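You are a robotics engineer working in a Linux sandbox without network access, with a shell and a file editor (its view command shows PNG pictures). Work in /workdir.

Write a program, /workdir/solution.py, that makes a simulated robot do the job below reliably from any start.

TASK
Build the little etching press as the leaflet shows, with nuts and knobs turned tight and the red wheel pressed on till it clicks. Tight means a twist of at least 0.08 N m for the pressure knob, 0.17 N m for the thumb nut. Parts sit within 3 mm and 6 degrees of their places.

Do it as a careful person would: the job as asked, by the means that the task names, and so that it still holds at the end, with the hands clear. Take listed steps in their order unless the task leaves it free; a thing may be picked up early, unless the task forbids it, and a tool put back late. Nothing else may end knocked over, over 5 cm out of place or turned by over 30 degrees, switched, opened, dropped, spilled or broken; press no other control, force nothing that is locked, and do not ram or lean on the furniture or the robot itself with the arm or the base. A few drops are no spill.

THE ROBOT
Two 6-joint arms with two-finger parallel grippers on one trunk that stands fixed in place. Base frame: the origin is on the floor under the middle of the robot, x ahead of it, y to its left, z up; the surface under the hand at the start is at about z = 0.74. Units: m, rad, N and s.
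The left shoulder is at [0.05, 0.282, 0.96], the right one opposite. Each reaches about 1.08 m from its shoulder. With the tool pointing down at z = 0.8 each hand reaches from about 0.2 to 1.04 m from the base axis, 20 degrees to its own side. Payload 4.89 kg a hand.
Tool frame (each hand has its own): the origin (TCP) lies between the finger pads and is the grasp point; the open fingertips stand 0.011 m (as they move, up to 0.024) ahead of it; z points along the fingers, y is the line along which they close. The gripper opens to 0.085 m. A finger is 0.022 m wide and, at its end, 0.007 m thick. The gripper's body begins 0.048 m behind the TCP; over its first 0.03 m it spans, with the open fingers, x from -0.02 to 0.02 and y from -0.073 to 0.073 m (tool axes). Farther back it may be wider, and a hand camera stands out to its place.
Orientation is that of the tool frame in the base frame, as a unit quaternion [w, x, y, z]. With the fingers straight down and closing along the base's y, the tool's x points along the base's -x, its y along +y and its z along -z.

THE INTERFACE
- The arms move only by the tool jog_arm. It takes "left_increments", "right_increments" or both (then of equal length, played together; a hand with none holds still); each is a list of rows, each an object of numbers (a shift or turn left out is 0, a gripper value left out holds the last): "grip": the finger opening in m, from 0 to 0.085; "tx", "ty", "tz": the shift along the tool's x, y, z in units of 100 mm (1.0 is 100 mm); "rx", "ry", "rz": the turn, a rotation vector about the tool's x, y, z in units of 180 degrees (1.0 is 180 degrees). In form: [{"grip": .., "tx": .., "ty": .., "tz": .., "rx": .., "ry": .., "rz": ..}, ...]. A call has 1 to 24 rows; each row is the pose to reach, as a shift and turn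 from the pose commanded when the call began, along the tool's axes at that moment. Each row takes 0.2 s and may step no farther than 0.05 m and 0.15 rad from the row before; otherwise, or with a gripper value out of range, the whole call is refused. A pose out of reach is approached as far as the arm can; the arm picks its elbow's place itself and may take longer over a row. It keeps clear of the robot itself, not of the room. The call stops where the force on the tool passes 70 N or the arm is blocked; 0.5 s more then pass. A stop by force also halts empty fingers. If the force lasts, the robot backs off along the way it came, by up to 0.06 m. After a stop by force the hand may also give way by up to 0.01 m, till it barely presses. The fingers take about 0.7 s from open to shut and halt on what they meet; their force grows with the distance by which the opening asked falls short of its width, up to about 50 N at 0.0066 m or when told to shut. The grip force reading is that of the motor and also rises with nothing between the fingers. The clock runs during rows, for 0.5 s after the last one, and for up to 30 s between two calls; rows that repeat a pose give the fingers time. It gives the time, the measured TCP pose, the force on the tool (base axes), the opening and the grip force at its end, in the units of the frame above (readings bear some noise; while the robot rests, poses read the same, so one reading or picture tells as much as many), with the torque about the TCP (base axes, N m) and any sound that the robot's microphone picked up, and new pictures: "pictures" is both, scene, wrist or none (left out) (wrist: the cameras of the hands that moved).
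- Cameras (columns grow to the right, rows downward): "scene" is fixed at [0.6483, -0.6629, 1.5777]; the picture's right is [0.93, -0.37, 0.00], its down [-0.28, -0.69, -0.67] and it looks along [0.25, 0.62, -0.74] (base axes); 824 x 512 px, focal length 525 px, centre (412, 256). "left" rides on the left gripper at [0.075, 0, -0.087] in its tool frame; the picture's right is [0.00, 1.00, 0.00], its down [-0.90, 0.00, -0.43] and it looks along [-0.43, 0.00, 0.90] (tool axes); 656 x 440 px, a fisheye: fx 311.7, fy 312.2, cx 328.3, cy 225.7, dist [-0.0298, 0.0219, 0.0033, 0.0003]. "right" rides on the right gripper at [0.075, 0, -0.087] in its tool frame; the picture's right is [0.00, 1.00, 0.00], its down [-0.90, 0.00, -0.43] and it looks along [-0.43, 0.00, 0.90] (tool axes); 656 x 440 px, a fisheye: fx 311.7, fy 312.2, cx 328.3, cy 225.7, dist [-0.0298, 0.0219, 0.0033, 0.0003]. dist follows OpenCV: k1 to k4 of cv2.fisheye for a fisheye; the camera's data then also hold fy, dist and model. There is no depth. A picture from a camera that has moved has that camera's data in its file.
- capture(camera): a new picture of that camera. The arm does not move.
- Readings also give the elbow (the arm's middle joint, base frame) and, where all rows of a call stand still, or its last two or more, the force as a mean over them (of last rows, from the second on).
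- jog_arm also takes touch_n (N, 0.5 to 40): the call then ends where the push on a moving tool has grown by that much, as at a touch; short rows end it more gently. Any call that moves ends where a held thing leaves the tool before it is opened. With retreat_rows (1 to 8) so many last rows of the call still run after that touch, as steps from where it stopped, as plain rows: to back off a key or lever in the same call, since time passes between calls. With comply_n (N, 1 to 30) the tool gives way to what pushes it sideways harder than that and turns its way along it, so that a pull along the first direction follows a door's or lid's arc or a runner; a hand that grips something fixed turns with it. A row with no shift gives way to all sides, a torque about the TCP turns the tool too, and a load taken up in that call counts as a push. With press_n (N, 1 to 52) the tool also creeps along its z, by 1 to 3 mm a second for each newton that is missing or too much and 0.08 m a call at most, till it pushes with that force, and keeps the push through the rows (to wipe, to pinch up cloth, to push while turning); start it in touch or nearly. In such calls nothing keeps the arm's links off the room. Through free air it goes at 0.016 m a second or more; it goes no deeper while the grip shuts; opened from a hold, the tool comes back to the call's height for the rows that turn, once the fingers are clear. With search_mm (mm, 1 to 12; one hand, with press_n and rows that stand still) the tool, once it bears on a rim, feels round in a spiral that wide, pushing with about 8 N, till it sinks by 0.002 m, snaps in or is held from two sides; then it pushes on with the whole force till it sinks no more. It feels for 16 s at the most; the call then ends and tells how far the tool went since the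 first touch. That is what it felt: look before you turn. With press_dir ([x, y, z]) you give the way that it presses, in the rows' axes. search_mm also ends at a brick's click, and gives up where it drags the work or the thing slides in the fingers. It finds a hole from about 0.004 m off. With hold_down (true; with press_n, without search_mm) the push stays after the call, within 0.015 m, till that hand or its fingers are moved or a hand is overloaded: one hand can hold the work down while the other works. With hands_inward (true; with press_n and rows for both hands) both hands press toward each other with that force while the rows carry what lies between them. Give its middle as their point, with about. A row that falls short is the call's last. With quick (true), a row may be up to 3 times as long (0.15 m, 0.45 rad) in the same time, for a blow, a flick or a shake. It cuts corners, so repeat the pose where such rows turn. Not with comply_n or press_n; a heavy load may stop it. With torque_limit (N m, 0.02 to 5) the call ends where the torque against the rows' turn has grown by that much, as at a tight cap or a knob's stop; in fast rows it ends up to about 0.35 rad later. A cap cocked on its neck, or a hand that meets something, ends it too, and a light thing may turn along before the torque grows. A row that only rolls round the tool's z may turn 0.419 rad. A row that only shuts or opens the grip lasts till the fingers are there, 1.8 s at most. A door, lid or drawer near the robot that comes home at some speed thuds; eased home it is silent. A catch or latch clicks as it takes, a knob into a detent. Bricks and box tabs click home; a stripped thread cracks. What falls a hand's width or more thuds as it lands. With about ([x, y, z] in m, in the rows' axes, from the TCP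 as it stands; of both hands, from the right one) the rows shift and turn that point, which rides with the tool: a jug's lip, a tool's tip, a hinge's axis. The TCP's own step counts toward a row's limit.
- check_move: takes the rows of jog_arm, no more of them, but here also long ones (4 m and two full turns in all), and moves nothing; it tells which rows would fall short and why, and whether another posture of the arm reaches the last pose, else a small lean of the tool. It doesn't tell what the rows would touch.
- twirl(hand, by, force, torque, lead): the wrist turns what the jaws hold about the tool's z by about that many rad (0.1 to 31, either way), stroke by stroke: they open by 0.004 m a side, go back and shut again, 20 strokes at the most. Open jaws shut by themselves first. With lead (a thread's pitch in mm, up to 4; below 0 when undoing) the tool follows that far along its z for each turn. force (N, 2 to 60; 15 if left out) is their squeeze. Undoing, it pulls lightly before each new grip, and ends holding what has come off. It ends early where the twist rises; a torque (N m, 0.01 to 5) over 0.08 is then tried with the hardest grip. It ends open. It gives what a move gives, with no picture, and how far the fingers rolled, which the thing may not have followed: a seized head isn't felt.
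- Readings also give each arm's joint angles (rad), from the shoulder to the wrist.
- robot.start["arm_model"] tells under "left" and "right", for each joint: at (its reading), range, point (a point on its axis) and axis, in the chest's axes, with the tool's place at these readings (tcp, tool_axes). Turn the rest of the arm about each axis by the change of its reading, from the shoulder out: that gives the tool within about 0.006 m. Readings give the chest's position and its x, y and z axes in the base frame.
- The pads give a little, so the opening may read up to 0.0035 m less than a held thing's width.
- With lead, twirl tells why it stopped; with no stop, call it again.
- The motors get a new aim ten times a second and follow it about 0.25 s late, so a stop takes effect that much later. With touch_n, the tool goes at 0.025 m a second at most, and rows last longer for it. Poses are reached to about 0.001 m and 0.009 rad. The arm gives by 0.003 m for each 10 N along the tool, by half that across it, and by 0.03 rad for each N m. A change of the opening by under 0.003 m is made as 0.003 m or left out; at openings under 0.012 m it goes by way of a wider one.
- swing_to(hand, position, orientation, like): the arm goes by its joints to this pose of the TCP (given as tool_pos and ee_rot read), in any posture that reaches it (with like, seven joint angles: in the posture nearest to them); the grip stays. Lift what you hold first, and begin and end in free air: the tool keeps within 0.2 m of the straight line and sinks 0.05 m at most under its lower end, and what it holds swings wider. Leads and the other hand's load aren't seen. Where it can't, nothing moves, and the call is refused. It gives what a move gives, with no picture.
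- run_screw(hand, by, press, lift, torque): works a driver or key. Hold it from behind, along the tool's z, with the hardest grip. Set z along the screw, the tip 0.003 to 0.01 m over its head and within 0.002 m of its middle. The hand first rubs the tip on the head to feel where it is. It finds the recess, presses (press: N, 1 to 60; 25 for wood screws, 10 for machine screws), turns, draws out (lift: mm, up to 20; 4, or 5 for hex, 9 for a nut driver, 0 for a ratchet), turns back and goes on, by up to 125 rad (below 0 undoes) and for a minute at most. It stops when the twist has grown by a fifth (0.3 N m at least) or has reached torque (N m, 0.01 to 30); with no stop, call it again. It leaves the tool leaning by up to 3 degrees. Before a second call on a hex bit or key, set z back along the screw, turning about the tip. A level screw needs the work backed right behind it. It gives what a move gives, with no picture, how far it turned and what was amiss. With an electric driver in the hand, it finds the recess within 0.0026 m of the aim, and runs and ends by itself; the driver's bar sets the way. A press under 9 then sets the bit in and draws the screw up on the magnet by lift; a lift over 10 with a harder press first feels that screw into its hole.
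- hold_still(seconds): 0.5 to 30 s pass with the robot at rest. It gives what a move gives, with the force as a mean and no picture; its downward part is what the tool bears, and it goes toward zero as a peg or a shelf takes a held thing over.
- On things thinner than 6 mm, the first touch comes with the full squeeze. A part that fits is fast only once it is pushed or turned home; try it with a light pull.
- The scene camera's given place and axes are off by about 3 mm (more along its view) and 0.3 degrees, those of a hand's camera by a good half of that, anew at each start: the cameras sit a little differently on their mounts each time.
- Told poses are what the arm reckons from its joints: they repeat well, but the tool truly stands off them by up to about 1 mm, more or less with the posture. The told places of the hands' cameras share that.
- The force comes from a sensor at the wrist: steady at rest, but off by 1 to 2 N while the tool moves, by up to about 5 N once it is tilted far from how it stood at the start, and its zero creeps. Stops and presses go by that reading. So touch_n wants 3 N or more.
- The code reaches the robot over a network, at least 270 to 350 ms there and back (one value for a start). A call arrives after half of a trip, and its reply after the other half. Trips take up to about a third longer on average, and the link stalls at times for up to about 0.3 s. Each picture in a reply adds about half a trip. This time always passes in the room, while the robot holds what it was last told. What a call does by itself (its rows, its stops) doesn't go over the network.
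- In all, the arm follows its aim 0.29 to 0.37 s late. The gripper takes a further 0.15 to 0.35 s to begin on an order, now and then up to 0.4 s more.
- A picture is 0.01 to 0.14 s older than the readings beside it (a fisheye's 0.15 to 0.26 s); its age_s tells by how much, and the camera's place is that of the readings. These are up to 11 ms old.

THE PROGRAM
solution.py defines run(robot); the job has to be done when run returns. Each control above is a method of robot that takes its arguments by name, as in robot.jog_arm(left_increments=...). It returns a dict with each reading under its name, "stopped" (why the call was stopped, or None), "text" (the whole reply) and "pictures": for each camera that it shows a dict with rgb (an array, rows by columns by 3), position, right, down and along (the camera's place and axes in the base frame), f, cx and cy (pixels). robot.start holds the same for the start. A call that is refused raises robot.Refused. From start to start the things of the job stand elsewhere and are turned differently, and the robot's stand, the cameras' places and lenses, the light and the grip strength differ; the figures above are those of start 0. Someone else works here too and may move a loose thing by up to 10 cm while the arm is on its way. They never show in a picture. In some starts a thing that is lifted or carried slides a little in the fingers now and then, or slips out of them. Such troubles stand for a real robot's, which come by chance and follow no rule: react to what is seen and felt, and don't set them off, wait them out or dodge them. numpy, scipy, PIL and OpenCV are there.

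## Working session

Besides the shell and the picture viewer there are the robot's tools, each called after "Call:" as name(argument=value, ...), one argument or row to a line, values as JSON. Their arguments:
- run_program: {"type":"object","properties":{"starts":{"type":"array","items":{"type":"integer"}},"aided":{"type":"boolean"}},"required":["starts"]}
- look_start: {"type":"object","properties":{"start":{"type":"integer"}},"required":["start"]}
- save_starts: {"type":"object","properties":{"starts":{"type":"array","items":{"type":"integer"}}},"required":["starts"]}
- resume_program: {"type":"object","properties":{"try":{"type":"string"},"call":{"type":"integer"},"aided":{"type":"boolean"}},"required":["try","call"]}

Start 0 reads:
time_s: 0.0
left_tool_pos: [0.6048, 0.2458, 1.0203]
left_ee_rot: [0.0, 0.0, 1.0, 0.0]
left_wrist_force: [0.0, 0.0, 0.0]
left_wrist_torque: [0.0, 0.0, 0.0]
left_width: 0.0853
left_finger_force: 0.1
left_joint angles: [0.073, 0.192, 0.0, 1.676, 1.868, 1.571, 0.073]
left_elbow: [0.141, 0.4071, 1.3772]
right_tool_pos: [0.6182, -0.2343, 1.061]
right_ee_rot: [0.0, 0.001, 1.0, 0.0]
right_wrist_force: [0.0, 0.0, 0.0]
right_wrist_torque: [0.0, 0.0, 0.0]
right_width: 0.0853
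right_finger_force: 0.1
right_joint angles: [0.091, 0.208, 0.0, 1.55, 1.758, 1.571, 0.093]
right_elbow: [0.1469, -0.4049, 1.3761]
chest position: [0.0001, -0.0001, 0.9601]
chest axes: [[1.0, 0.0, 0.0], [0.0, 1.0, 0.0], [0.0, 0.0, 1.0]]
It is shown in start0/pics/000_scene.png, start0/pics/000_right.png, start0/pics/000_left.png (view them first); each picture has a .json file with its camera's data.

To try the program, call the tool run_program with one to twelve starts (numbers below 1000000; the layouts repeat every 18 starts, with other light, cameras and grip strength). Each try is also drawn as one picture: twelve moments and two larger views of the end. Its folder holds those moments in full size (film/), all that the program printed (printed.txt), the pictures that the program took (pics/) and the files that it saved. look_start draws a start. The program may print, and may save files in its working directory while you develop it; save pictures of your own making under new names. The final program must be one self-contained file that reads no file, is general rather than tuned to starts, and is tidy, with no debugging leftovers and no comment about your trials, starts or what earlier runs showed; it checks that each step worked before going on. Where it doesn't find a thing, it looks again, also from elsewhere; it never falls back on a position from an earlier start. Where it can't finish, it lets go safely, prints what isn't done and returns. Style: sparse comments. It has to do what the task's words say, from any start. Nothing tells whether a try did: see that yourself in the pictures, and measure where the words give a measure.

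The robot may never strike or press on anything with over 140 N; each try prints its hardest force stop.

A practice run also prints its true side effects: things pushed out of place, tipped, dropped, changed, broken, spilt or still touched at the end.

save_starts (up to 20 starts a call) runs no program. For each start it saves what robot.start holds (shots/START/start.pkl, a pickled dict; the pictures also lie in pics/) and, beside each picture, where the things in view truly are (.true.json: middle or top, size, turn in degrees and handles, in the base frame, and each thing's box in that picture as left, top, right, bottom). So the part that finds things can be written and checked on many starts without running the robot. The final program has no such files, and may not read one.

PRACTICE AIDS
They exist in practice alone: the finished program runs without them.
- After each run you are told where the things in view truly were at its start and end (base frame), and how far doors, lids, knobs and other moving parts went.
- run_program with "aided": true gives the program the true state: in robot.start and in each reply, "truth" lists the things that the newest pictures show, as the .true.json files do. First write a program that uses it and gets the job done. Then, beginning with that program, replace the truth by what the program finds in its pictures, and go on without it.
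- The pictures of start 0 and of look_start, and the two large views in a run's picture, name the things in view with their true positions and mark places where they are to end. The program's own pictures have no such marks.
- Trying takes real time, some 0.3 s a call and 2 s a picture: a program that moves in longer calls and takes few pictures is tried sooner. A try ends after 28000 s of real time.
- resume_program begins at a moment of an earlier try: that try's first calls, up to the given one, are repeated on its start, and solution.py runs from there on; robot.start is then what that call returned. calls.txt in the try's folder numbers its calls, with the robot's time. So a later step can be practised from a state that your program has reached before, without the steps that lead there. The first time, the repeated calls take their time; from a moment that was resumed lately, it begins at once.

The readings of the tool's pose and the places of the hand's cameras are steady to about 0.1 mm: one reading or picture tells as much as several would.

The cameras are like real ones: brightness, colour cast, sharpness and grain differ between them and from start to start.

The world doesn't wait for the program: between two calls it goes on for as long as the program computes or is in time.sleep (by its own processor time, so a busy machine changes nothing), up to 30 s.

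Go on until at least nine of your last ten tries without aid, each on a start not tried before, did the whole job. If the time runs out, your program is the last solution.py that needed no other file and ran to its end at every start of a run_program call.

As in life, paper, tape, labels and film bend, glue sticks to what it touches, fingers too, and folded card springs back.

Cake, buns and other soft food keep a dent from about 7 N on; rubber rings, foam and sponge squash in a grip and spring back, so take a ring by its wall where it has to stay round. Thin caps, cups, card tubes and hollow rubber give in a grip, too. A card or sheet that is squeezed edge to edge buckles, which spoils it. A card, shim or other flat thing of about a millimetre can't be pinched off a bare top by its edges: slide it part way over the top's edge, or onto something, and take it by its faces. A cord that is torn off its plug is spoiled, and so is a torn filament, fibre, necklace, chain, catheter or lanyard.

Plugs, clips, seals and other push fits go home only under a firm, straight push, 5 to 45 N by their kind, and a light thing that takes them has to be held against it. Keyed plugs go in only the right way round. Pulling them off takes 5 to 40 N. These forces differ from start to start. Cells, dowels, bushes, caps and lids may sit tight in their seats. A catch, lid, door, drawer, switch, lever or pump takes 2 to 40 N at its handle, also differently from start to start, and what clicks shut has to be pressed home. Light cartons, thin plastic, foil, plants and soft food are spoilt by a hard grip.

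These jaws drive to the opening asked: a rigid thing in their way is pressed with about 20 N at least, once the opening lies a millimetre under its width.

```bash
cd /workdir; ls -laR . | head -50; cat start0/pics/*.json; nproc; free -g; python3 --version; python3 -c "import numpy, scipy, cv2, PIL; print(numpy.__version__, scipy.__version__, cv2.__version__, PIL.__version__)"
```

```text
.:
total 16
drwxr-xr-x  4 agent agent 4096 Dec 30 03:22 .
drwxr-xr-x 22 root  root  4096 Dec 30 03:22 ..
drwxr-xr-x  2 agent agent 4096 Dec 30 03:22 pics
drwxr-xr-x  3 agent agent 4096 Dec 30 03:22 start0

./pics:
total 8
drwxr-xr-x 2 agent agent 4096 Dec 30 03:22 .
drwxr-xr-x 4 agent agent 4096 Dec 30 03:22 ..

./start0:
total 12
drwxr-xr-x 3 agent agent 4096 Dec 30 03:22 .
drwxr-xr-x 4 agent agent 4096 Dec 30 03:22 ..
drwxr-xr-x 2 agent agent 4096 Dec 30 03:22 pics

./start0/pics:
total 1536
drwxr-xr-x 2 agent agent   4096 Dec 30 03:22 .
drwxr-xr-x 3 agent agent   4096 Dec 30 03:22 ..
-rw-r--r-- 1 agent agent    271 Jan  1  1970 000_left.json
-rw-r--r-- 1 agent agent 370831 Jan  1  1970 000_left.png
-rw-r--r-- 1 agent agent    271 Jan  1  1970 000_right.json
-rw-r--r-- 1 agent agent 466462 Jan  1  1970 000_right.png
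-rw-r--r-- 1 agent agent    199 Jan  1  1970 000_scene.json
-rw-r--r-- 1 agent agent 711616 Jan  1  1970 000_scene.png
{"position": [0.5296, 0.2468, 1.1076], "right": [-0.001, 1.0, -0.0009], "down": [0.9035, 0.0012, 0.4287], "along": [0.4287, -0.0003, -0.9035], "f": 311.7, "cx": 328.3, "cy": 225.7, "fy": 312.2, "dist": [-0.0298, 0.0219, 0.0033, 0.0003], "model": "fisheye", "age_s": 0.19}{"position": [0.5433, -0.2344, 1.1481], "right": [0.0002, 1.0, -0.0004], "down": [0.9035, -0.0, 0.4287], "along": [0.4287, -0.0005, -0.9035], "f": 311.7, "cx": 328.3, "cy": 225.7, "fy": 312.2, "dist": [-0.0298, 0.0219, 0.0033, 0.0003], "model": "fisheye", "age_s": 0.181}{"position": [0.6483, -0.6629, 1.5777], "right": [0.9286, -0.3712, 0.0], "down": [-0.2755, -0.6891, -0.6703], "along": [0.2488, 0.6224, -0.7421], "f": 524.8, "cx": 412.0, "cy": 256.0, "age_s": 0.104}2
               total        used        free      shared  buff/cache   available
Mem:               3           0           3           0           0           3
Swap:              0           0           0
Python 3.13.15
2.3.5 1.16.1 4.12.0 12.3.0
```

View /workdir/start0/pics/000_scene.png

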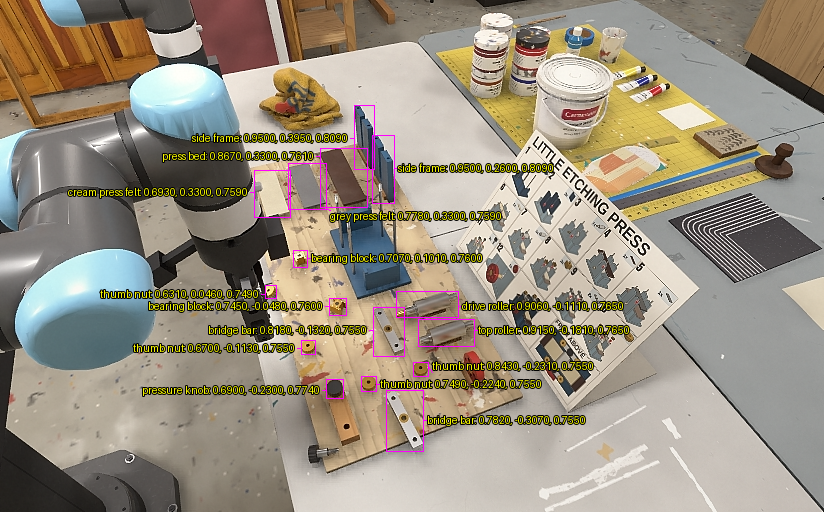

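View /workdir/start0/pics/000_right.png

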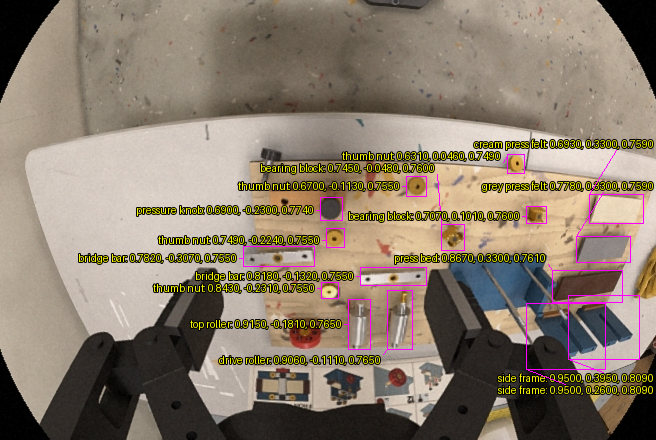

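View /workdir/start0/pics/000_left.png

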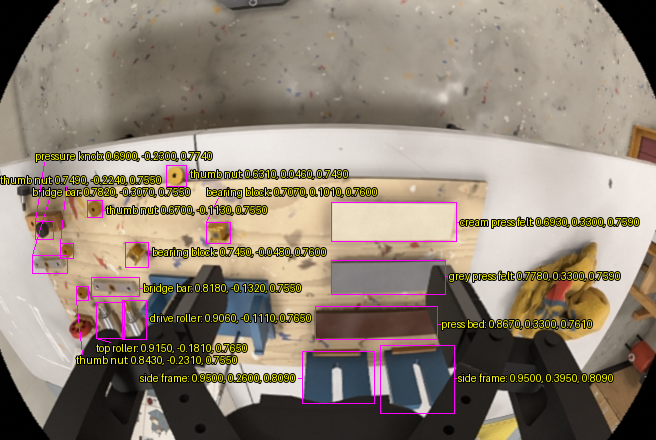

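Call:
save_starts(
  starts=[0,1,2,3,4,5,6,7,8,9,10,11,12,13,14,15,16,17],
)

```text
shots/0: start.pkl, pics/000_scene.true.json, pics/000_right.true.json, pics/000_left.true.json
shots/1: start.pkl, pics/000_scene.true.json, pics/000_right.true.json, pics/000_left.true.json
shots/2: start.pkl, pics/000_scene.true.json, pics/000_right.true.json, pics/000_left.true.json
shots/3: start.pkl, pics/000_scene.true.json, pics/000_right.true.json, pics/000_left.true.json
shots/4: start.pkl, pics/000_scene.true.json, pics/000_right.true.json, pics/000_left.true.json
shots/5: start.pkl, pics/000_scene.true.json, pics/000_right.true.json, pics/000_left.true.json
shots/6: start.pkl, pics/000_scene.true.json, pics/000_right.true.json, pics/000_left.true.json
shots/7: start.pkl, pics/000_scene.true.json, pics/000_right.true.json, pics/000_left.true.json
shots/8: start.pkl, pics/000_scene.true.json, pics/000_right.true.json, pics/000_left.true.json
shots/9: start.pkl, pics/000_scene.true.json, pics/000_right.true.json, pics/000_left.true.json
shots/10: start.pkl, pics/000_scene.true.json, pics/000_right.true.json, pics/000_left.true.json
shots/11: start.pkl, pics/000_scene.true.json, pics/000_right.true.json, pics/000_left.true.json
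shots/12: start.pkl, pics/000_scene.true.json, pics/000_right.true.json, pics/000_left.true.json
shots/13: start.pkl, pics/000_scene.true.json, pics/000_right.true.json, pics/000_left.true.json
shots/14: start.pkl, pics/000_scene.true.json, pics/000_right.true.json, pics/000_left.true.json
shots/15: start.pkl, pics/000_scene.true.json, pics/000_right.true.json, pics/000_left.true.json
shots/16: start.pkl, pics/000_scene.true.json, pics/000_right.true.json, pics/000_left.true.json
shots/17: start.pkl, pics/000_scene.true.json, pics/000_right.true.json, pics/000_left.true.json
```

```bash
cd /workdir; ls shots/0 shots/0/pics; cat shots/0/pics/000_scene.true.json; python3 -c "
import pickle
s=pickle.load(open('shots/0/start.pkl','rb'))
for k,v in s.items():
    if k=='pictures':
        for c,p in v.items(): print(c,{a:(b.shape if a=='rgb' else b) for a,b in p.items()})
    else: print(k,':',v)
"
```

```text
shots/0:
pics
start.pkl

shots/0/pics:
000_left.json
000_left.png
000_left.true.json
000_right.json
000_right.png
000_right.true.json
000_scene.json
000_scene.png
000_scene.true.json
{"time_s": 0.0, "things": [{"name": "drive roller", "centre": [0.906, -0.111, 0.765], "size": [0.032, 0.032, 0.126], "yaw": -90.0, "tilt": 90, "foot_top_z": [0.748, 0.782], "box": [396, 291, 458, 317]}, {"name": "top roller", "centre": [0.915, -0.181, 0.765], "size": [0.032, 0.032, 0.108], "yaw": -90.0, "tilt": 90, "foot_top_z": [0.748, 0.782], "box": [418, 319, 474, 346]}, {"name": "press bed", "centre": [0.867, 0.33, 0.761], "size": [0.21, 0.056, 0.008], "yaw": -90.0, "tilt": 0, "foot_top_z": [0.757, 0.765], "box": [320, 148, 367, 207]}, {"name": "grey press felt", "centre": [0.778, 0.33, 0.759], "size": [0.16, 0.052, 0.005], "yaw": -90.0, "tilt": 0, "foot_top_z": [0.757, 0.762], "box":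 [288, 163, 326, 209]}, {"name": "cream press felt", "centre": [0.693, 0.33, 0.759], "size": [0.16, 0.052, 0.005], "yaw": -90.0, "tilt": 0, "foot_top_z": [0.757, 0.762], "box": [254, 170, 290, 217]}, {"name": "side frame", "centre": [0.95, 0.395, 0.809], "size": [0.104, 0.014, 0.119], "yaw": -90.0, "tilt": 0, "foot_top_z": [0.749, 0.868], "box": [354, 105, 374, 169]}, {"name": "bearing block", "centre": [0.745, -0.048, 0.76], "size": [0.026, 0.021, 0.022], "yaw": 136.0, "tilt": 0, "foot_top_z": [0.749, 0.771], "box": [329, 298, 346, 315]}, {"name": "bridge bar", "centre": [0.818, -0.132, 0.755], "size": [0.104, 0.018, 0.012], "yaw": 93.0, "tilt": 0, "foot_top_z": [0.749, 0.761], "box": [373, 307, 404, 356]}, {"name": "side frame", "centre": [0.95, 0.26, 0.809], "size": [0.104, 0.014, 0.119], "yaw": -90.0, "tilt": 0, "foot_top_z": [0.749, 0.868], "box": [372, 135, 394, 203]}, {"name": "bearing block", "centre": [0.707, 0.101, 0.76], "size": [0.026, 0.021, 0.022], "yaw": 94.0, "tilt": 0, "foot_top_z": [0.749, 0.771], "box": [293, 250, 307, 267]}, {"name": "bridge bar", "centre": [0.782, -0.307, 0.755], "size": [0.104, 0.018, 0.012], "yaw": 95.0, "tilt": 0, "foot_top_z": [0.749, 0.761], "box": [386, 390, 423, 451]}, {"name": "thumb nut", "centre": [0.631, 0.046, 0.749], "size": [0.025, 0.025, 0.013], "yaw": -87.0, "tilt": 22, "foot_top_z": [0.737, 0.76], "box": [265, 285, 276, 298]}, {"name": "thumb nut", "centre": [0.67, -0.113, 0.755], "size": [0.025, 0.025, 0.013], "yaw": 125.0, "tilt": 0, "foot_top_z": [0.749, 0.762], "box": [301, 340, 315, 354]}, {"name": "thumb nut", "centre": [0.749, -0.224, 0.755], "size": [0.025, 0.025, 0.013], "yaw": -90.0, "tilt": 0, "foot_top_z": [0.749, 0.762], "box": [361, 376, 376, 391]}, {"name": "thumb nut", "centre": [0.843, -0.231, 0.755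], "size": [0.025, 0.025, 0.013], "yaw": -8.0, "tilt": 0, "foot_top_z": [0.749, 0.762], "box": [413, 362, 428, 376]}, {"name": "pressure knob", "centre": [0.69, -0.23, 0.774], "size": [0.027, 0.027, 0.046], "yaw": -90.0, "tilt": 0, "foot_top_z": [0.751, 0.797], "box": [326, 379, 343, 398]}]}stopped : None
text : time_s: 0.0
left_tool_pos: [0.6048, 0.2458, 1.0203]
left_ee_rot: [0.0, 0.0, 1.0, 0.0]
left_wrist_force: [0.0, 0.0, 0.0]
left_wrist_torque: [0.0, 0.0, 0.0]
left_width: 0.0853
left_finger_force: 0.1
left_joint angles: [0.073, 0.192, 0.0, 1.676, 1.868, 1.571, 0.073]
left_elbow: [0.141, 0.4071, 1.3772]
right_tool_pos: [0.6182, -0.2343, 1.061]
right_ee_rot: [0.0, 0.001, 1.0, 0.0]
right_wrist_force: [0.0, 0.0, 0.0]
right_wrist_torque: [0.0, 0.0, 0.0]
right_width: 0.0853
right_finger_force: 0.1
right_joint angles: [0.091, 0.208, 0.0, 1.55, 1.758, 1.571, 0.093]
right_elbow: [0.1469, -0.4049, 1.3761]
chest position: [0.0001, -0.0001, 0.9601]
chest axes: [[1.0, 0.0, 0.0], [0.0, 1.0, 0.0], [0.0, 0.0, 1.0]]
time_s : 0.0
left_tool_pos : [0.6048, 0.2458, 1.0203]
left_ee_rot : [0.0, 0.0, 1.0, 0.0]
left_wrist_force : [0.0, 0.0, 0.0]
left_wrist_torque : [0.0, 0.0, 0.0]
left_width : 0.0853
left_finger_force : 0.1
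left_joint angles : [0.073, 0.192, 0.0, 1.676, 1.868, 1.571, 0.073]
left_elbow : [0.141, 0.4071, 1.3772]
right_tool_pos : [0.6182, -0.2343, 1.061]
right_ee_rot : [0.0, 0.001, 1.0, 0.0]
right_wrist_force : [0.0, 0.0, 0.0]
right_wrist_torque : [0.0, 0.0, 0.0]
right_width : 0.0853
right_finger_force : 0.1
right_joint angles : [0.091, 0.208, 0.0, 1.55, 1.758, 1.571, 0.093]
right_elbow : [0.1469, -0.4049, 1.3761]
chest position : [0.0001, -0.0001, 0.9601]
chest axes : [[1.0, 0.0, 0.0], [0.0, 1.0, 0.0], [0.0, 0.0, 1.0]]
scene {'position': array([ 0.6483, -0.6629,  1.5777]), 'right': array([ 0.9286, -0.3712,  0.    ]), 'down': array([-0.2755, -0.6891, -0.6703]), 'along': array([ 0.2488,  0.6224, -0.7421]), 'f': 524.8, 'cx': 412.0, 'cy': 256.0, 'age_s': 0.104, 'rgb': (512, 824, 3)}
right {'position': array([ 0.5433, -0.2344,  1.1481]), 'right': array([ 2.e-04,  1.e+00, -4.e-04]), 'down': array([ 0.9035, -0.    ,  0.4287]), 'along': array([ 4.287e-01, -5.000e-04, -9.035e-01]), 'f': 311.7, 'cx': 328.3, 'cy': 225.7, 'fy': 312.2, 'dist': array([-0.0298,  0.0219,  0.0033,  0.0003]), 'model': 'fisheye', 'age_s': 0.181, 'rgb': (440, 656, 3)}
left {'position': array([0.5296, 0.2468, 1.1076]), 'right': array([-1.e-03,  1.e+00, -9.e-04]), 'down': array([0.9035, 0.0012, 0.4287]), 'along': array([ 4.287e-01, -3.000e-04, -9.035e-01]), 'f': 311.7, 'cx': 328.3, 'cy': 225.7, 'fy': 312.2, 'dist': array([-0.0298,  0.0219,  0.0033,  0.0003]), 'model': 'fisheye', 'age_s': 0.19, 'rgb': (440, 656, 3)}
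arm_model : {'left': {'at': [0.07295, 0.19251, 0.0, 1.67552, 1.86785, 1.57027, 0.07313], 'range': [[-2.96706, 2.96706], [-1.65806, 1.95477], [0.0, 0.0], [0.03491, 2.86234], [-1.15192, 4.76475], [-2.96706, 2.96706], [-3.05433, 3.05433]], 'point': [[0.06, 0.42, 0.0], [0.0499, 0.2824, 0.0], [0.0499, 0.2824, 0.0], [0.1406, 0.4071, 0.4171], [0.5144, 0.3798, 0.3024], [0.5052, 0.2531, 0.3024], [0.6049, 0.2458, 0.2023]], 'axis': [[0.0, 0.0, -1.0], [0.0729, 0.9973, 0.0], [0.0, 0.0, 0.0], [0.0729, 0.9973, 0.0], [-0.0729, -0.9973, 0.0], [0.9973, -0.0729, -0.0001], [0.0002, 0.0005, 1.0]], 'slides': [False, False, False, False, False, False, False], 'tcp': [0.6048, 0.2457, 0.0603], 'tool_axes': [[-1.0, -0.0001, 0.0002], [-0.0001, 1.0, -0.0005], [-0.0002, -0.0005, -1.0]]}, 'right': {'at': [0.09128, 0.20769, 0.0, 1.54985, 1.75772, 1.5708, 0.09215], 'range': [[-2.96706, 2.96706], [-1.65806, 1.95477], [0.0, 0.0], [0.03491, 2.86234], [-1.15192, 4.76475], [-2.96706, 2.96706], [-3.05433, 3.05433]], 'point': [[0.06, -0.42, 0.0], [0.0474, -0.2826, 0.0], [0.0474, -0.2826, 0.0], [0.1467, -0.405, 0.4159], [0.5302, -0.3699, 0.343], [0.5187, -0.2434, 0.343], [0.6182, -0.2343, 0.243]], 'axis': [[0.0, 0.0, 1.0], [-0.0912, 0.9958, 0.0], [0.0, 0.0, 0.0], [-0.0912, 0.9958, 0.0], [0.0912, -0.9958, 0.0], [-0.9958, -0.0912, 0.0], [0.0, -0.0001, -1.0]], 'slides': [False, False, False, False, False, False, False], 'tcp': [0.6182, -0.2343, 0.101], 'tool_axes': [[-1.0, 0.0009, 0.0], [0.0009, 1.0, -0.0001], [0.0, -0.0001, -1.0]]}}
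```

View /workdir/shots/0/pics/000_scene.png

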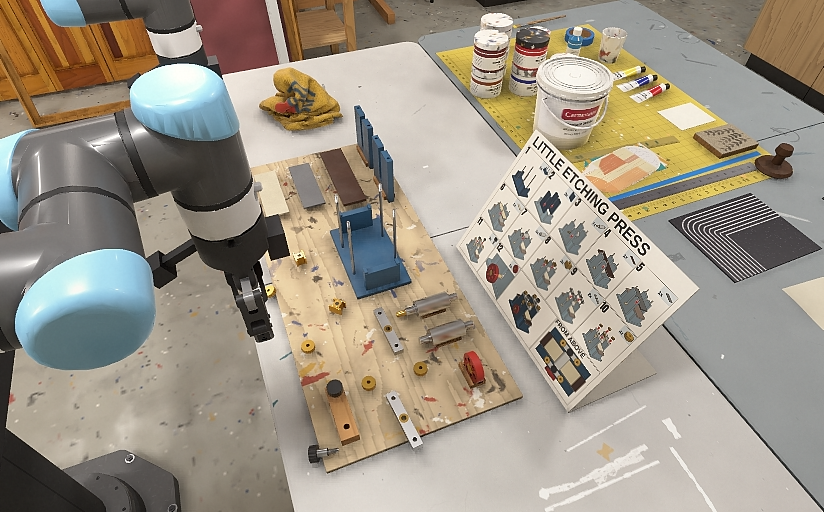

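```bash
cd /workdir; mkdir -p work; cat > work/mont.py <<'E'
import sys, numpy as np
from PIL import Image, ImageDraw
def mont(files, cols, out, scale=1.0, crop=None, labels=None):
    ims=[Image.open(f).convert('RGB') if isinstance(f,str) else Image.fromarray(f) for f in files]
    if crop: ims=[i.crop(crop) for i in ims]
    ims=[i.resize((int(i.width*scale),int(i.height*scale)),Image.LANCZOS) for i in ims]
    w=max(i.width for i in ims);h=max(i.height for i in ims)
    rows=(len(ims)+cols-1)//cols
    M=Image.new('RGB',(w*cols,h*rows))
    for k,i in enumerate(ims):
        if labels:
            d=ImageDraw.Draw(i); d.rectangle((0,0,8+6*len(str(labels[k])),13),fill=(0,0,0)); d.text((2,1),str(labels[k]),fill=(255,255,0))
        M.paste(i,((k%cols)*w,(k//cols)*h))
    M.save(out)
E
python3 -c "
import sys; sys.path.insert(0,'work')
from mont import mont
for j in range(3):
    r=range(j*6,j*6+6)
    mont([f'shots/{i}/pics/000_scene.png' for i in r],2,f'work/m{j}.png',1.0,labels=list(r))
"
python3 - <<'E'
import json
for i in range(18):
    seen={}
    print('---',i)
    for c in ['scene','left','right']:
        for t in json.load(open(f'/workdir/shots/{i}/pics/000_{c}.true.json'))['things']:
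            seen[(t['name'],tuple(t['centre']))]=t
    print('; '.join(f"{t['name']} {t['centre']} y{t['yaw']:.0f}" + (f" T{t['tilt']}" if t['tilt'] else '') for k,t in sorted(seen.items())))
E
```

```text
--- 0
bearing block [0.707, 0.101, 0.76] y94; bearing block [0.745, -0.048, 0.76] y136; bridge bar [0.782, -0.307, 0.755] y95; bridge bar [0.818, -0.132, 0.755] y93; cream press felt [0.693, 0.33, 0.759] y-90; drive roller [0.906, -0.111, 0.765] y-90 T90; grey press felt [0.778, 0.33, 0.759] y-90; press bed [0.867, 0.33, 0.761] y-90; pressure knob [0.69, -0.23, 0.774] y-90; side frame [0.95, 0.26, 0.809] y-90; side frame [0.95, 0.395, 0.809] y-90; thumb nut [0.631, 0.046, 0.749] y-87 T22; thumb nut [0.67, -0.113, 0.755] y125; thumb nut [0.749, -0.224, 0.755] y-90; thumb nut [0.843, -0.231, 0.755] y-8; top roller [0.915, -0.181, 0.765] y-90 T90
--- 1
bearing block [0.699, -0.097, 0.76] y-158; bearing block [0.718, -0.221, 0.76] y94; bridge bar [0.708, -0.168, 0.755] y1; bridge bar [0.803, -0.23, 0.755] y-90; cream press felt [0.693, 0.23, 0.759] y-90; drive roller [0.906, -0.211, 0.765] y-90 T90; grey press felt [0.778, 0.23, 0.759] y-90; press bed [0.867, 0.23, 0.761] y-90; pressure knob [0.788, -0.376, 0.759] y-135 T74; side frame [0.95, 0.16, 0.809] y-90; side frame [0.95, 0.295, 0.809] y-90; thumb nut [0.641, -0.374, 0.755] y-51; thumb nut [0.641, -0.309, 0.755] y-15; thumb nut [0.643, -0.068, 0.755] y-176; thumb nut [0.73, -0.322, 0.755] y-17; top roller [0.915, -0.281, 0.765] y-90 T90
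--- 2
bearing block [0.672, 0.09, 0.76] y-62; bearing block [0.852, -0.24, 0.76] y5; bridge bar [0.779, -0.307, 0.755] y-104; bridge bar [0.798, -0.109, 0.755] y-74; cream press felt [0.693, 0.33, 0.759] y-90; drive roller [0.906, -0.111, 0.765] y-90 T90; grey press felt [0.778, 0.33, 0.759] y-90; press bed [0.867, 0.33, 0.761] y-90; pressure knob [0.723, 0.032, 0.759] y-62 T74; side frame [0.95, 0.26, 0.809] y-90; side frame [0.95, 0.395, 0.809] y-90; thumb nut [0.644, 0.005, 0.755] y-161; thumb nut [0.658, -0.177, 0.755] y-105; thumb nut [0.701, -0.03, 0.755] y-177; thumb nut [0.855, -0.294, 0.755] y146; top roller [0.915, -0.181, 0.765] y-90 T90
--- 3
bearing block [0.617, -0.038, 0.751] y90 T90; bearing block [0.675, 0.169, 0.76] y-94; bridge bar [0.803, -0.08, 0.755] y-90; bridge bar [0.826, -0.258, 0.755] y-32; cream press felt [0.693, 0.38, 0.759] y-90; drive roller [0.906, -0.061, 0.765] y-90 T90; grey press felt [0.778, 0.38, 0.759] y-90; press bed [0.867, 0.38, 0.761] y-90; pressure knob [0.647, -0.145, 0.757] y159 T67; side frame [0.95, 0.31, 0.809] y-90; side frame [0.95, 0.445, 0.809] y-90; thumb nut [0.671, 0.106, 0.755] y-179; thumb nut [0.699, -0.112, 0.755] y163; thumb nut [0.728, 0.044, 0.755] y25; thumb nut [0.751, -0.005, 0.755] y-24; top roller [0.915, -0.131, 0.765] y-90 T90
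--- 4
bearing block [0.656, -0.21, 0.76] y-136; bearing block [0.689, 0.218, 0.76] y-8; bridge bar [0.695, -0.026, 0.755] y132; bridge bar [0.765, -0.294, 0.755] y160; cream press felt [0.693, 0.33, 0.759] y-90; drive roller [0.906, -0.111, 0.765] y-90 T90; grey press felt [0.778, 0.33, 0.759] y-90; press bed [0.867, 0.33, 0.761] y-90; pressure knob [0.629, -0.113, 0.755] y147 T59; side frame [0.95, 0.26, 0.809] y-90; side frame [0.95, 0.395, 0.809] y-90; thumb nut [0.65, -0.31, 0.755] y121; thumb nut [0.709, -0.196, 0.755] y102; thumb nut [0.714, -0.105, 0.755] y123; thumb nut [0.834, -0.167, 0.755] y3; top roller [0.915, -0.181, 0.765] y-90 T90
--- 5
bearing block [0.684, -0.14, 0.76] y141; bearing block [0.752, -0.303, 0.76] y92; bridge bar [0.632, -0.03, 0.754] y-47 T11; bridge bar [0.868, -0.386, 0.755] y-71; cream press felt [0.693, 0.23, 0.759] y-90; drive roller [0.906, -0.211, 0.765] y-90 T90; grey press felt [0.778, 0.23, 0.759] y-90; press bed [0.867, 0.23, 0.761] y-90; pressure knob [0.731, -0.061, 0.759] y33 T74; side frame [0.95, 0.16, 0.809] y-90; side frame [0.95, 0.295, 0.809] y-90; thumb nut [0.707, -0.279, 0.755] y-47; thumb nut [0.739, -0.345, 0.755] y-113; thumb nut [0.773, -0.225, 0.755] y-77; thumb nut [0.814, -0.279, 0.755] y-167; top roller [0.915, -0.281, 0.765] y-90 T90
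--- 6
bearing block [0.651, -0.135, 0.76] y119; bearing block [0.652, -0.182, 0.76] y9; bridge bar [0.803, -0.218, 0.755] y-90; bridge bar [0.803, -0.08, 0.755] y-90; cream press felt [0.693, 0.38, 0.759] y-90; drive roller [0.906, -0.061, 0.765] y-90 T90; grey press felt [0.778, 0.38, 0.759] y-90; press bed [0.867, 0.38, 0.761] y-90; pressure knob [0.648, 0.102, 0.757] y-147 T67; side frame [0.95, 0.31, 0.809] y-90; side frame [0.95, 0.445, 0.809] y-90; thumb nut [0.652, 0.166, 0.755] y-84; thumb nut [0.662, 0.062, 0.755] y175; thumb nut [0.743, 0.106, 0.755] y8; thumb nut [0.887, -0.248, 0.755] y5; top roller [0.915, -0.131, 0.765] y-90 T90
--- 7
bearing block [0.743, -0.268, 0.76] y165; bearing block [0.746, 0.129, 0.76] y-87; bridge bar [0.721, 0.057, 0.755] y-138; bridge bar [0.837, -0.281, 0.755] y-69; cream press felt [0.693, 0.33, 0.759] y-90; drive roller [0.906, -0.111, 0.765] y-90 T90; grey press felt [0.778, 0.33, 0.759] y-90; press bed [0.867, 0.33, 0.761] y-90; pressure knob [0.768, -0.174, 0.759] y-157 T74; side frame [0.95, 0.26, 0.809] y-90; side frame [0.95, 0.395, 0.809] y-90; thumb nut [0.627, -0.101, 0.752] y-83 T90; thumb nut [0.631, -0.185, 0.748] y-77 T20; thumb nut [0.648, -0.001, 0.755] y-22; thumb nut [0.723, -0.013, 0.755] y-97; top roller [0.915, -0.181, 0.765] y-90 T90
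--- 8
bearing block [0.757, 0.196, 0.76] y-172; bearing block [0.759, 0.115, 0.76] y-72; bridge bar [0.718, -0.001, 0.755] y176; bridge bar [0.859, -0.233, 0.755] y-141; cream press felt [0.693, 0.38, 0.759] y-90; drive roller [0.906, -0.061, 0.765] y-90 T90; grey press felt [0.778, 0.38, 0.759] y-90; press bed [0.867, 0.38, 0.761] y-90; pressure knob [0.803, -0.12, 0.759] y-75 T74; side frame [0.95, 0.31, 0.809] y-90; side frame [0.95, 0.445, 0.809] y-90; thumb nut [0.63, -0.207, 0.752] y82 T90; thumb nut [0.677, 0.095, 0.755] y-118; thumb nut [0.739, 0.07, 0.755] y169; thumb nut [0.751, -0.075, 0.755] y22; top roller [0.915, -0.131, 0.765] y-90 T90
--- 9
bearing block [0.607, 0.11, 0.751] y81 T90; bearing block [0.739, 0.142, 0.76] y-179; bridge bar [0.715, -0.201, 0.755] y-91; bridge bar [0.803, -0.08, 0.755] y-90; cream press felt [0.693, 0.38, 0.759] y-90; drive roller [0.906, -0.061, 0.765] y-90 T90; grey press felt [0.778, 0.38, 0.759] y-90; press bed [0.867, 0.38, 0.761] y-90; pressure knob [0.848, -0.186, 0.759] y43 T74; side frame [0.95, 0.31, 0.809] y-90; side frame [0.95, 0.445, 0.809] y-90; thumb nut [0.651, -0.133, 0.755] y38; thumb nut [0.689, -0.023, 0.755] y47; thumb nut [0.744, 0.082, 0.755] y-65; thumb nut [0.763, -0.191, 0.755] y26; top roller [0.915, -0.131, 0.765] y-90 T90
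--- 10
bearing block [0.65, -0.343, 0.76] y1; bearing block [0.75, 0.049, 0.76] y110; bridge bar [0.652, -0.25, 0.755] y92; bridge bar [0.803, -0.18, 0.755] y-90; cream press felt [0.693, 0.28, 0.759] y-90; drive roller [0.906, -0.161, 0.765] y-90 T90; grey press felt [0.778, 0.28, 0.759] y-90; press bed [0.867, 0.28, 0.761] y-90; pressure knob [0.685, -0.024, 0.759] y61 T74; side frame [0.95, 0.21, 0.809] y-90; side frame [0.95, 0.345, 0.809] y-90; thumb nut [0.631, -0.141, 0.748] y74 T21; thumb nut [0.667, 0.038, 0.755] y35; thumb nut [0.722, 0.005, 0.755] y-89; thumb nut [0.861, -0.288, 0.755] y107; top roller [0.915, -0.231, 0.765] y-90 T90
--- 11
bearing block [0.614, -0.055, 0.751] y-61 T90; bearing block [0.641, -0.29, 0.76] y45; bridge bar [0.803, -0.368, 0.755] y-90; bridge bar [0.803, -0.23, 0.755] y-90; cream press felt [0.693, 0.23, 0.759] y-90; drive roller [0.906, -0.211, 0.765] y-90 T90; grey press felt [0.778, 0.23, 0.759] y-90; press bed [0.867, 0.23, 0.761] y-90; pressure knob [0.747, -0.12, 0.759] y-72 T74; side frame [0.95, 0.16, 0.809] y-90; side frame [0.95, 0.295, 0.809] y-90; thumb nut [0.644, -0.141, 0.755] y47; thumb nut [0.647, -0.35, 0.755] y-34; thumb nut [0.705, -0.264, 0.755] y-9; thumb nut [0.754, -0.065, 0.755] y-78; top roller [0.915, -0.281, 0.765] y-90 T90
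--- 12
bearing block [0.709, 0.069, 0.76] y-147; bearing block [0.73, 0.017, 0.76] y-100; bridge bar [0.649, -0.115, 0.755] y-48; bridge bar [0.763, -0.39, 0.755] y111; cream press felt [0.693, 0.23, 0.759] y-90; drive roller [0.906, -0.211, 0.765] y-90 T90; grey press felt [0.778, 0.23, 0.759] y-90; press bed [0.867, 0.23, 0.761] y-90; pressure knob [0.72, -0.199, 0.759] y-168 T74; side frame [0.95, 0.16, 0.809] y-90; side frame [0.95, 0.295, 0.809] y-90; thumb nut [0.644, -0.272, 0.755] y32; thumb nut [0.689, -0.003, 0.755] y104; thumb nut [0.755, -0.125, 0.755] y-170; thumb nut [0.844, -0.409, 0.755] y-176; top roller [0.915, -0.281, 0.765] y-90 T90
--- 13
bearing block [0.629, -0.116, 0.753] y162 T22; bearing block [0.649, 0.131, 0.76] y-51; bridge bar [0.744, 0.122, 0.755] y82; bridge bar [0.803, -0.218, 0.755] y-90; cream press felt [0.693, 0.38, 0.759] y-90; drive roller [0.906, -0.061, 0.765] y-90 T90; grey press felt [0.778, 0.38, 0.759] y-90; press bed [0.867, 0.38, 0.761] y-90; pressure knob [0.708, 0.045, 0.759] y142 T74; side frame [0.95, 0.31, 0.809] y-90; side frame [0.95, 0.445, 0.809] y-90; thumb nut [0.631, -0.045, 0.749] y-129 T21; thumb nut [0.71, -0.143, 0.755] y-118; thumb nut [0.749, -0.09, 0.755] y-76; thumb nut [0.848, -0.228, 0.755] y61; top roller [0.915, -0.131, 0.765] y-90 T90
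--- 14
bearing block [0.641, 0.027, 0.76] y-179; bearing block [0.749, 0.028, 0.76] y143; bridge bar [0.759, -0.047, 0.755] y10; bridge bar [0.797, -0.176, 0.755] y25; cream press felt [0.693, 0.38, 0.759] y-90; drive roller [0.906, -0.061, 0.765] y-90 T90; grey press felt [0.778, 0.38, 0.759] y-90; press bed [0.867, 0.38, 0.761] y-90; pressure knob [0.734, 0.114, 0.759] y-82 T74; side frame [0.95, 0.31, 0.809] y-90; side frame [0.95, 0.445, 0.809] y-90; thumb nut [0.696, 0.002, 0.755] y70; thumb nut [0.749, -0.236, 0.755] y-90; thumb nut [0.837, 0.244, 0.755] y-54; thumb nut [0.842, -0.248, 0.755] y-150; top roller [0.915, -0.131, 0.765] y-90 T90
--- 15
bearing block [0.65, -0.071, 0.76] y-72; bearing block [0.76, 0.091, 0.76] y172; bridge bar [0.729, -0.047, 0.755] y-105; bridge bar [0.796, -0.36, 0.755] y105; cream press felt [0.693, 0.28, 0.759] y-90; drive roller [0.906, -0.161, 0.765] y-90 T90; grey press felt [0.778, 0.28, 0.759] y-90; press bed [0.867, 0.28, 0.761] y-90; pressure knob [0.638, 0.048, 0.755] y131 T95; side frame [0.95, 0.21, 0.809] y-90; side frame [0.95, 0.345, 0.809] y-90; thumb nut [0.658, -0.021, 0.755] y-113; thumb nut [0.761, 0.151, 0.755] y-171; thumb nut [0.813, -0.204, 0.755] y-98; thumb nut [0.851, -0.308, 0.755] y-37; top roller [0.915, -0.231, 0.765] y-90 T90
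--- 16
bearing block [0.796, -0.241, 0.76] y137; bearing block [0.879, -0.389, 0.76] y-172; bridge bar [0.703, 0.05, 0.755] y-179; bridge bar [0.823, -0.357, 0.755] y75; cream press felt [0.693, 0.23, 0.759] y-90; drive roller [0.906, -0.211, 0.765] y-90 T90; grey press felt [0.778, 0.23, 0.759] y-90; press bed [0.867, 0.23, 0.761] y-90; pressure knob [0.69, -0.33, 0.774] y-90; side frame [0.95, 0.16, 0.809] y-90; side frame [0.95, 0.295, 0.809] y-90; thumb nut [0.658, -0.39, 0.755] y-124; thumb nut [0.694, -0.153, 0.755] y-98; thumb nut [0.735, -0.082, 0.755] y25; thumb nut [0.743, -0.314, 0.755] y10; top roller [0.915, -0.281, 0.765] y-90 T90
--- 17
bearing block [0.697, -0.043, 0.76] y31; bearing block [0.708, 0.07, 0.76] y130; bridge bar [0.807, -0.216, 0.755] y-75; bridge bar [0.836, -0.298, 0.755] y5; cream press felt [0.693, 0.28, 0.759] y-90; drive roller [0.906, -0.161, 0.765] y-90 T90; grey press felt [0.778, 0.28, 0.759] y-90; press bed [0.867, 0.28, 0.761] y-90; pressure knob [0.68, -0.122, 0.759] y-119 T74; side frame [0.95, 0.21, 0.809] y-90; side frame [0.95, 0.345, 0.809] y-90; thumb nut [0.642, -0.307, 0.755] y-32; thumb nut [0.748, -0.11, 0.755] y105; thumb nut [0.786, -0.343, 0.755] y-25; thumb nut [0.853, -0.354, 0.755] y-167; top roller [0.915, -0.231, 0.765] y-90 T90
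```

View /workdir/work/m0.png

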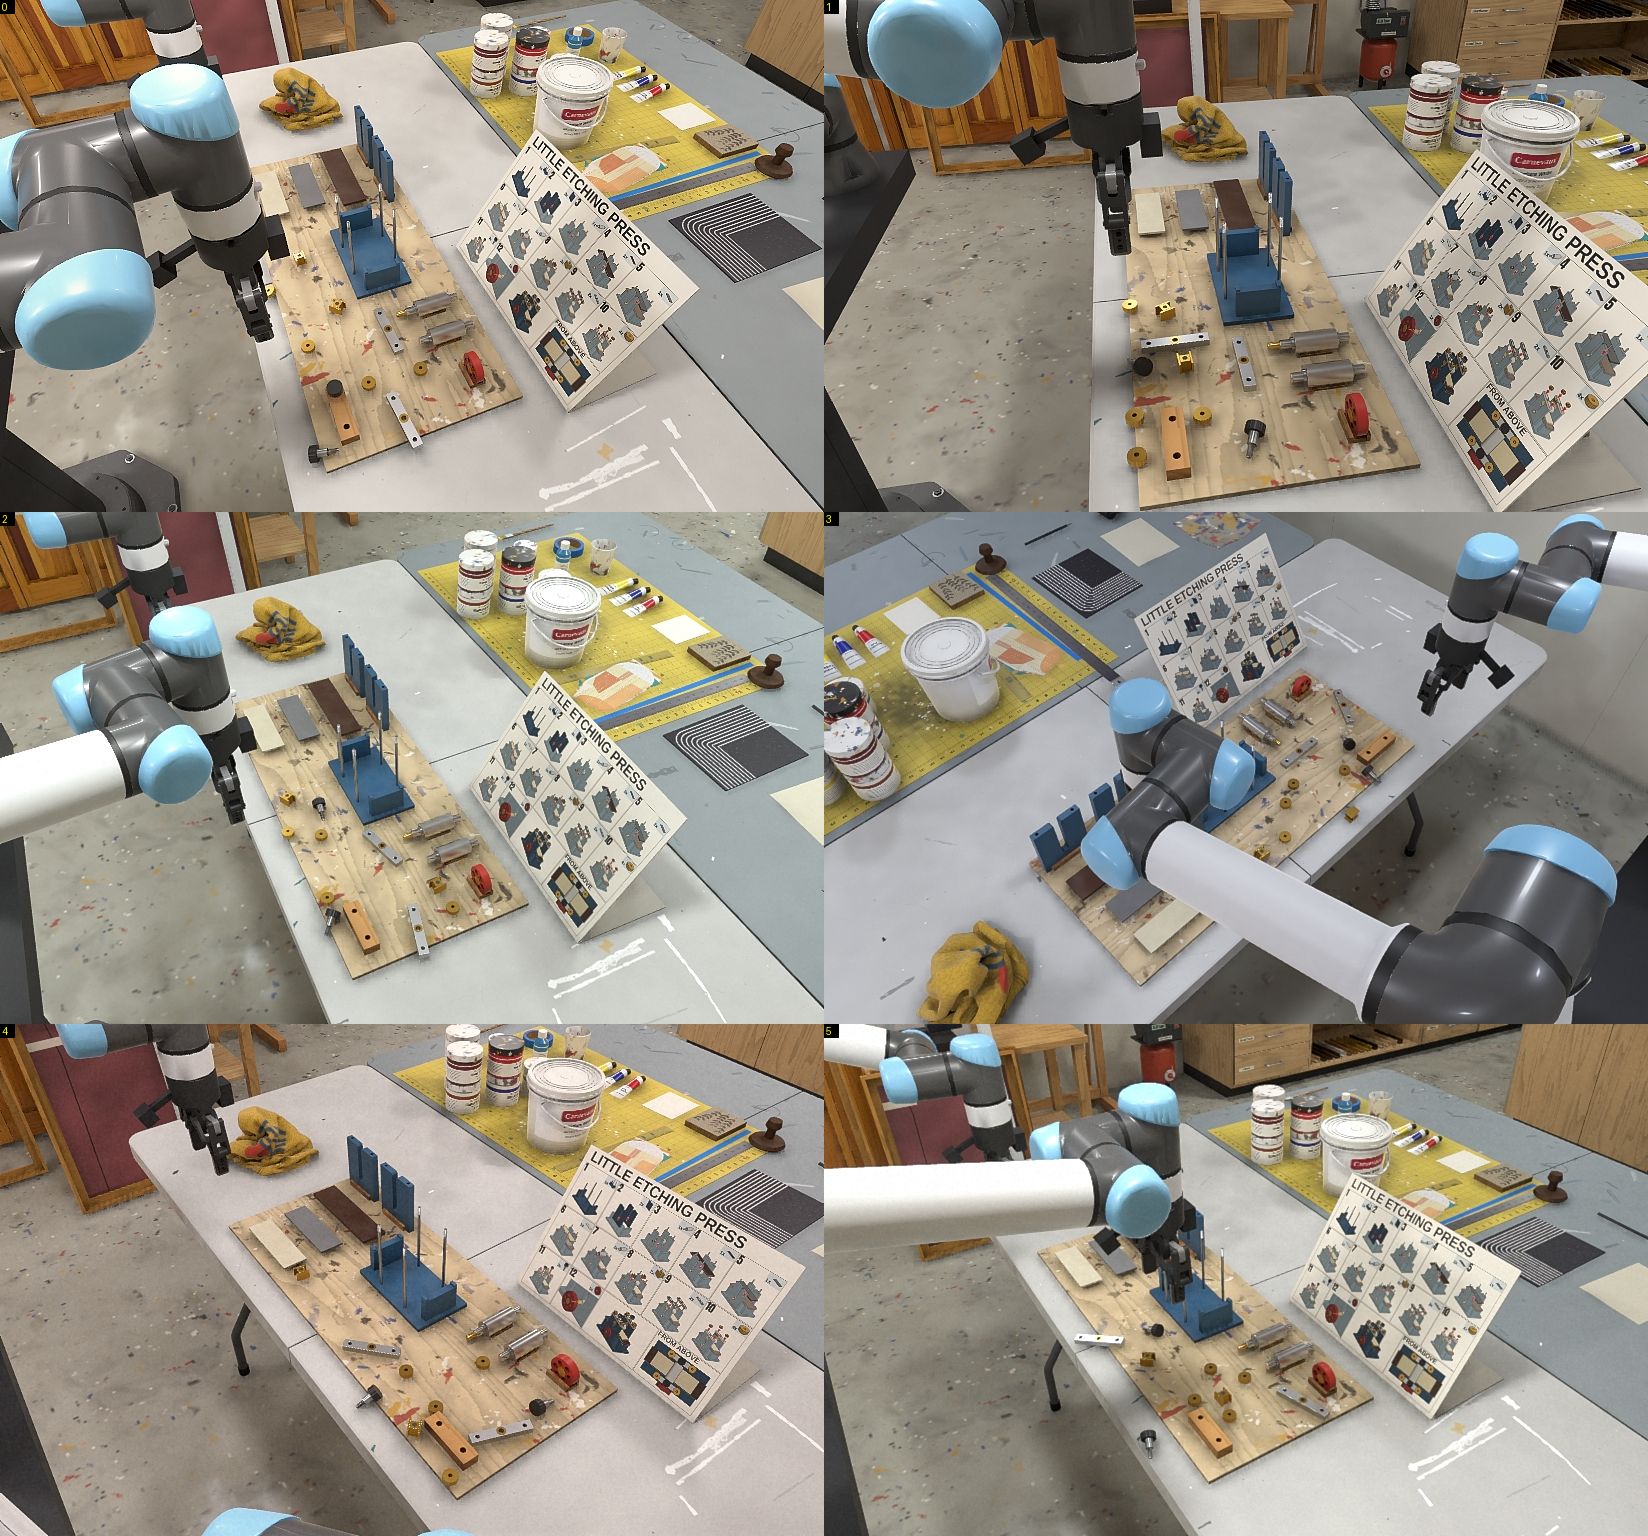

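```bash
cd /workdir; cat > work/lib0.py <<'E'
import numpy as np, cv2, pickle, time
from scipy.spatial.transform import Rotation as Rot

def qmat(q):
    return Rot.from_quat([q[1], q[2], q[3], q[0]]).as_matrix()
def matq(R):
    x, y, z, w = Rot.from_matrix(R).as_quat()
    return [float(w), float(x), float(y), float(z)]
def rot(axis, a):
    axis = np.asarray(axis, float)
    return Rot.from_rotvec(axis / np.linalg.norm(axis) * a).as_matrix()
X, Y, Z = np.eye(3)
DOWN = np.diag([-1., 1., -1.])
def down(yaw=0., pitch=0.):
    return rot(Z, np.radians(yaw)) @ rot(Y, -np.radians(pitch)) @ DOWN
CAM = np.array([0.075, 0, -0.087])
LOOK = np.array([-0.4287, 0, 0.9035])

class Arm:
    def __init__(s, robot, name):
        s.robot, s.name = robot, name
        s.read(robot.start)
        s.cp, s.cR = s.p.copy(), s.R.copy()
    def read(s, r):
        s.r = r
        n = s.name
        s.p = np.array(r[n + '_tool_pos']); s.R = qmat(r[n + '_ee_rot'])
        s.f = np.array(r[n + '_wrist_force']); s.t = np.array(r[n + '_wrist_torque'])
        s.w = r[n + '_width']; s.g = r[n + '_finger_force']; s.q = np.array(r[n + '_joint angles'])
    def row(s, p, R, grip=None):
        t = s.cR.T @ (p - s.cp) * 10
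        w = Rot.from_matrix(s.cR.T @ R).as_rotvec() / np.pi
        d = dict(tx=t[0], ty=t[1], tz=t[2], rx=w[0], ry=w[1], rz=w[2])
        if grip is not None: d['grip'] = grip
        return {k: float(v) for k, v in d.items()}
    def go(s, p=None, R=None, grip=None, pic=None, step=0.045, hold=0, **kw):
        p = s.cp if p is None else np.array(p, float); R = s.cR if R is None else R
        w = Rot.from_matrix(s.cR.T @ R).as_rotvec()
        n = max(1, int(np.ceil(np.linalg.norm(p - s.cp) / step)), int(np.ceil(np.linalg.norm(w) / 0.14)))
        path = [(s.cp + (p - s.cp) * k / n, s.cR @ Rot.from_rotvec(w * k / n).as_matrix()) for k in range(1, n + 1)] + [(p, R)] * hold
        while path:
            part, path = path[:20], path[20:]
            a = dict(kw); a[s.name + '_increments'] = [s.row(*q, grip) for q in part]
            if pic and not path: a['pictures'] = pic
            r = s.robot.jog_arm(**a); s.read(r)
            s.cp, s.cR = part[-1]
            if r['stopped']:
                print('STOP', r['stopped']); s.cp, s.cR = s.p.copy(), s.R.copy(); break
        return r
    def look(s, target, dist, yaw=0., pitch=0.):
        R = down(yaw, pitch)
        p = np.array(target) - R @ (LOOK * dist + CAM)
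        r = s.go(p, R, pic='wrist', hold=1)
        print('look', s.name, target, dist, yaw, pitch, 'err', np.round(s.p - p, 4), 'q', s.q, 't', r['time_s'])
        return r
E
cat work/lib0.py > solution.py; cat >> solution.py <<'E'

def run(robot):
    L, R = Arm(robot, 'left'), Arm(robot, 'right')
    r = R.go([0.85, -0.2, 1.05], down(0, 20), pic='both')
    print(r['text']); print(r.keys())
    R.look([1.1, -0.15, 0.86], 0.33, 0, 30)
    R.go([0.88, -0.17, 1.0], down(0, 10), pic='wrist')
    R.go([0.98, -0.17, 0.98], down(0, 10), pic='wrist')
    R.go([0.7, -0.2, 1.05], down(0, 0))
    R.look([0.84, 0.07, 0.78], 0.3, 0, -15)
    R.look([0.9, -0.15, 0.77], 0.22, 0, -15)
    R.look([0.9, -0.28, 0.77], 0.2, 0, -15)
    R.look([0.7, -0.28, 0.76], 0.2, 0, -15)
    R.go([0.6, -0.3, 1.1], down(0, 0))
    L.look([0.95, 0.33, 0.82], 0.25, 0, 0)
    L.look([0.78, 0.33, 0.76], 0.3, 0, -15)
E
```

```text
(no output)
```

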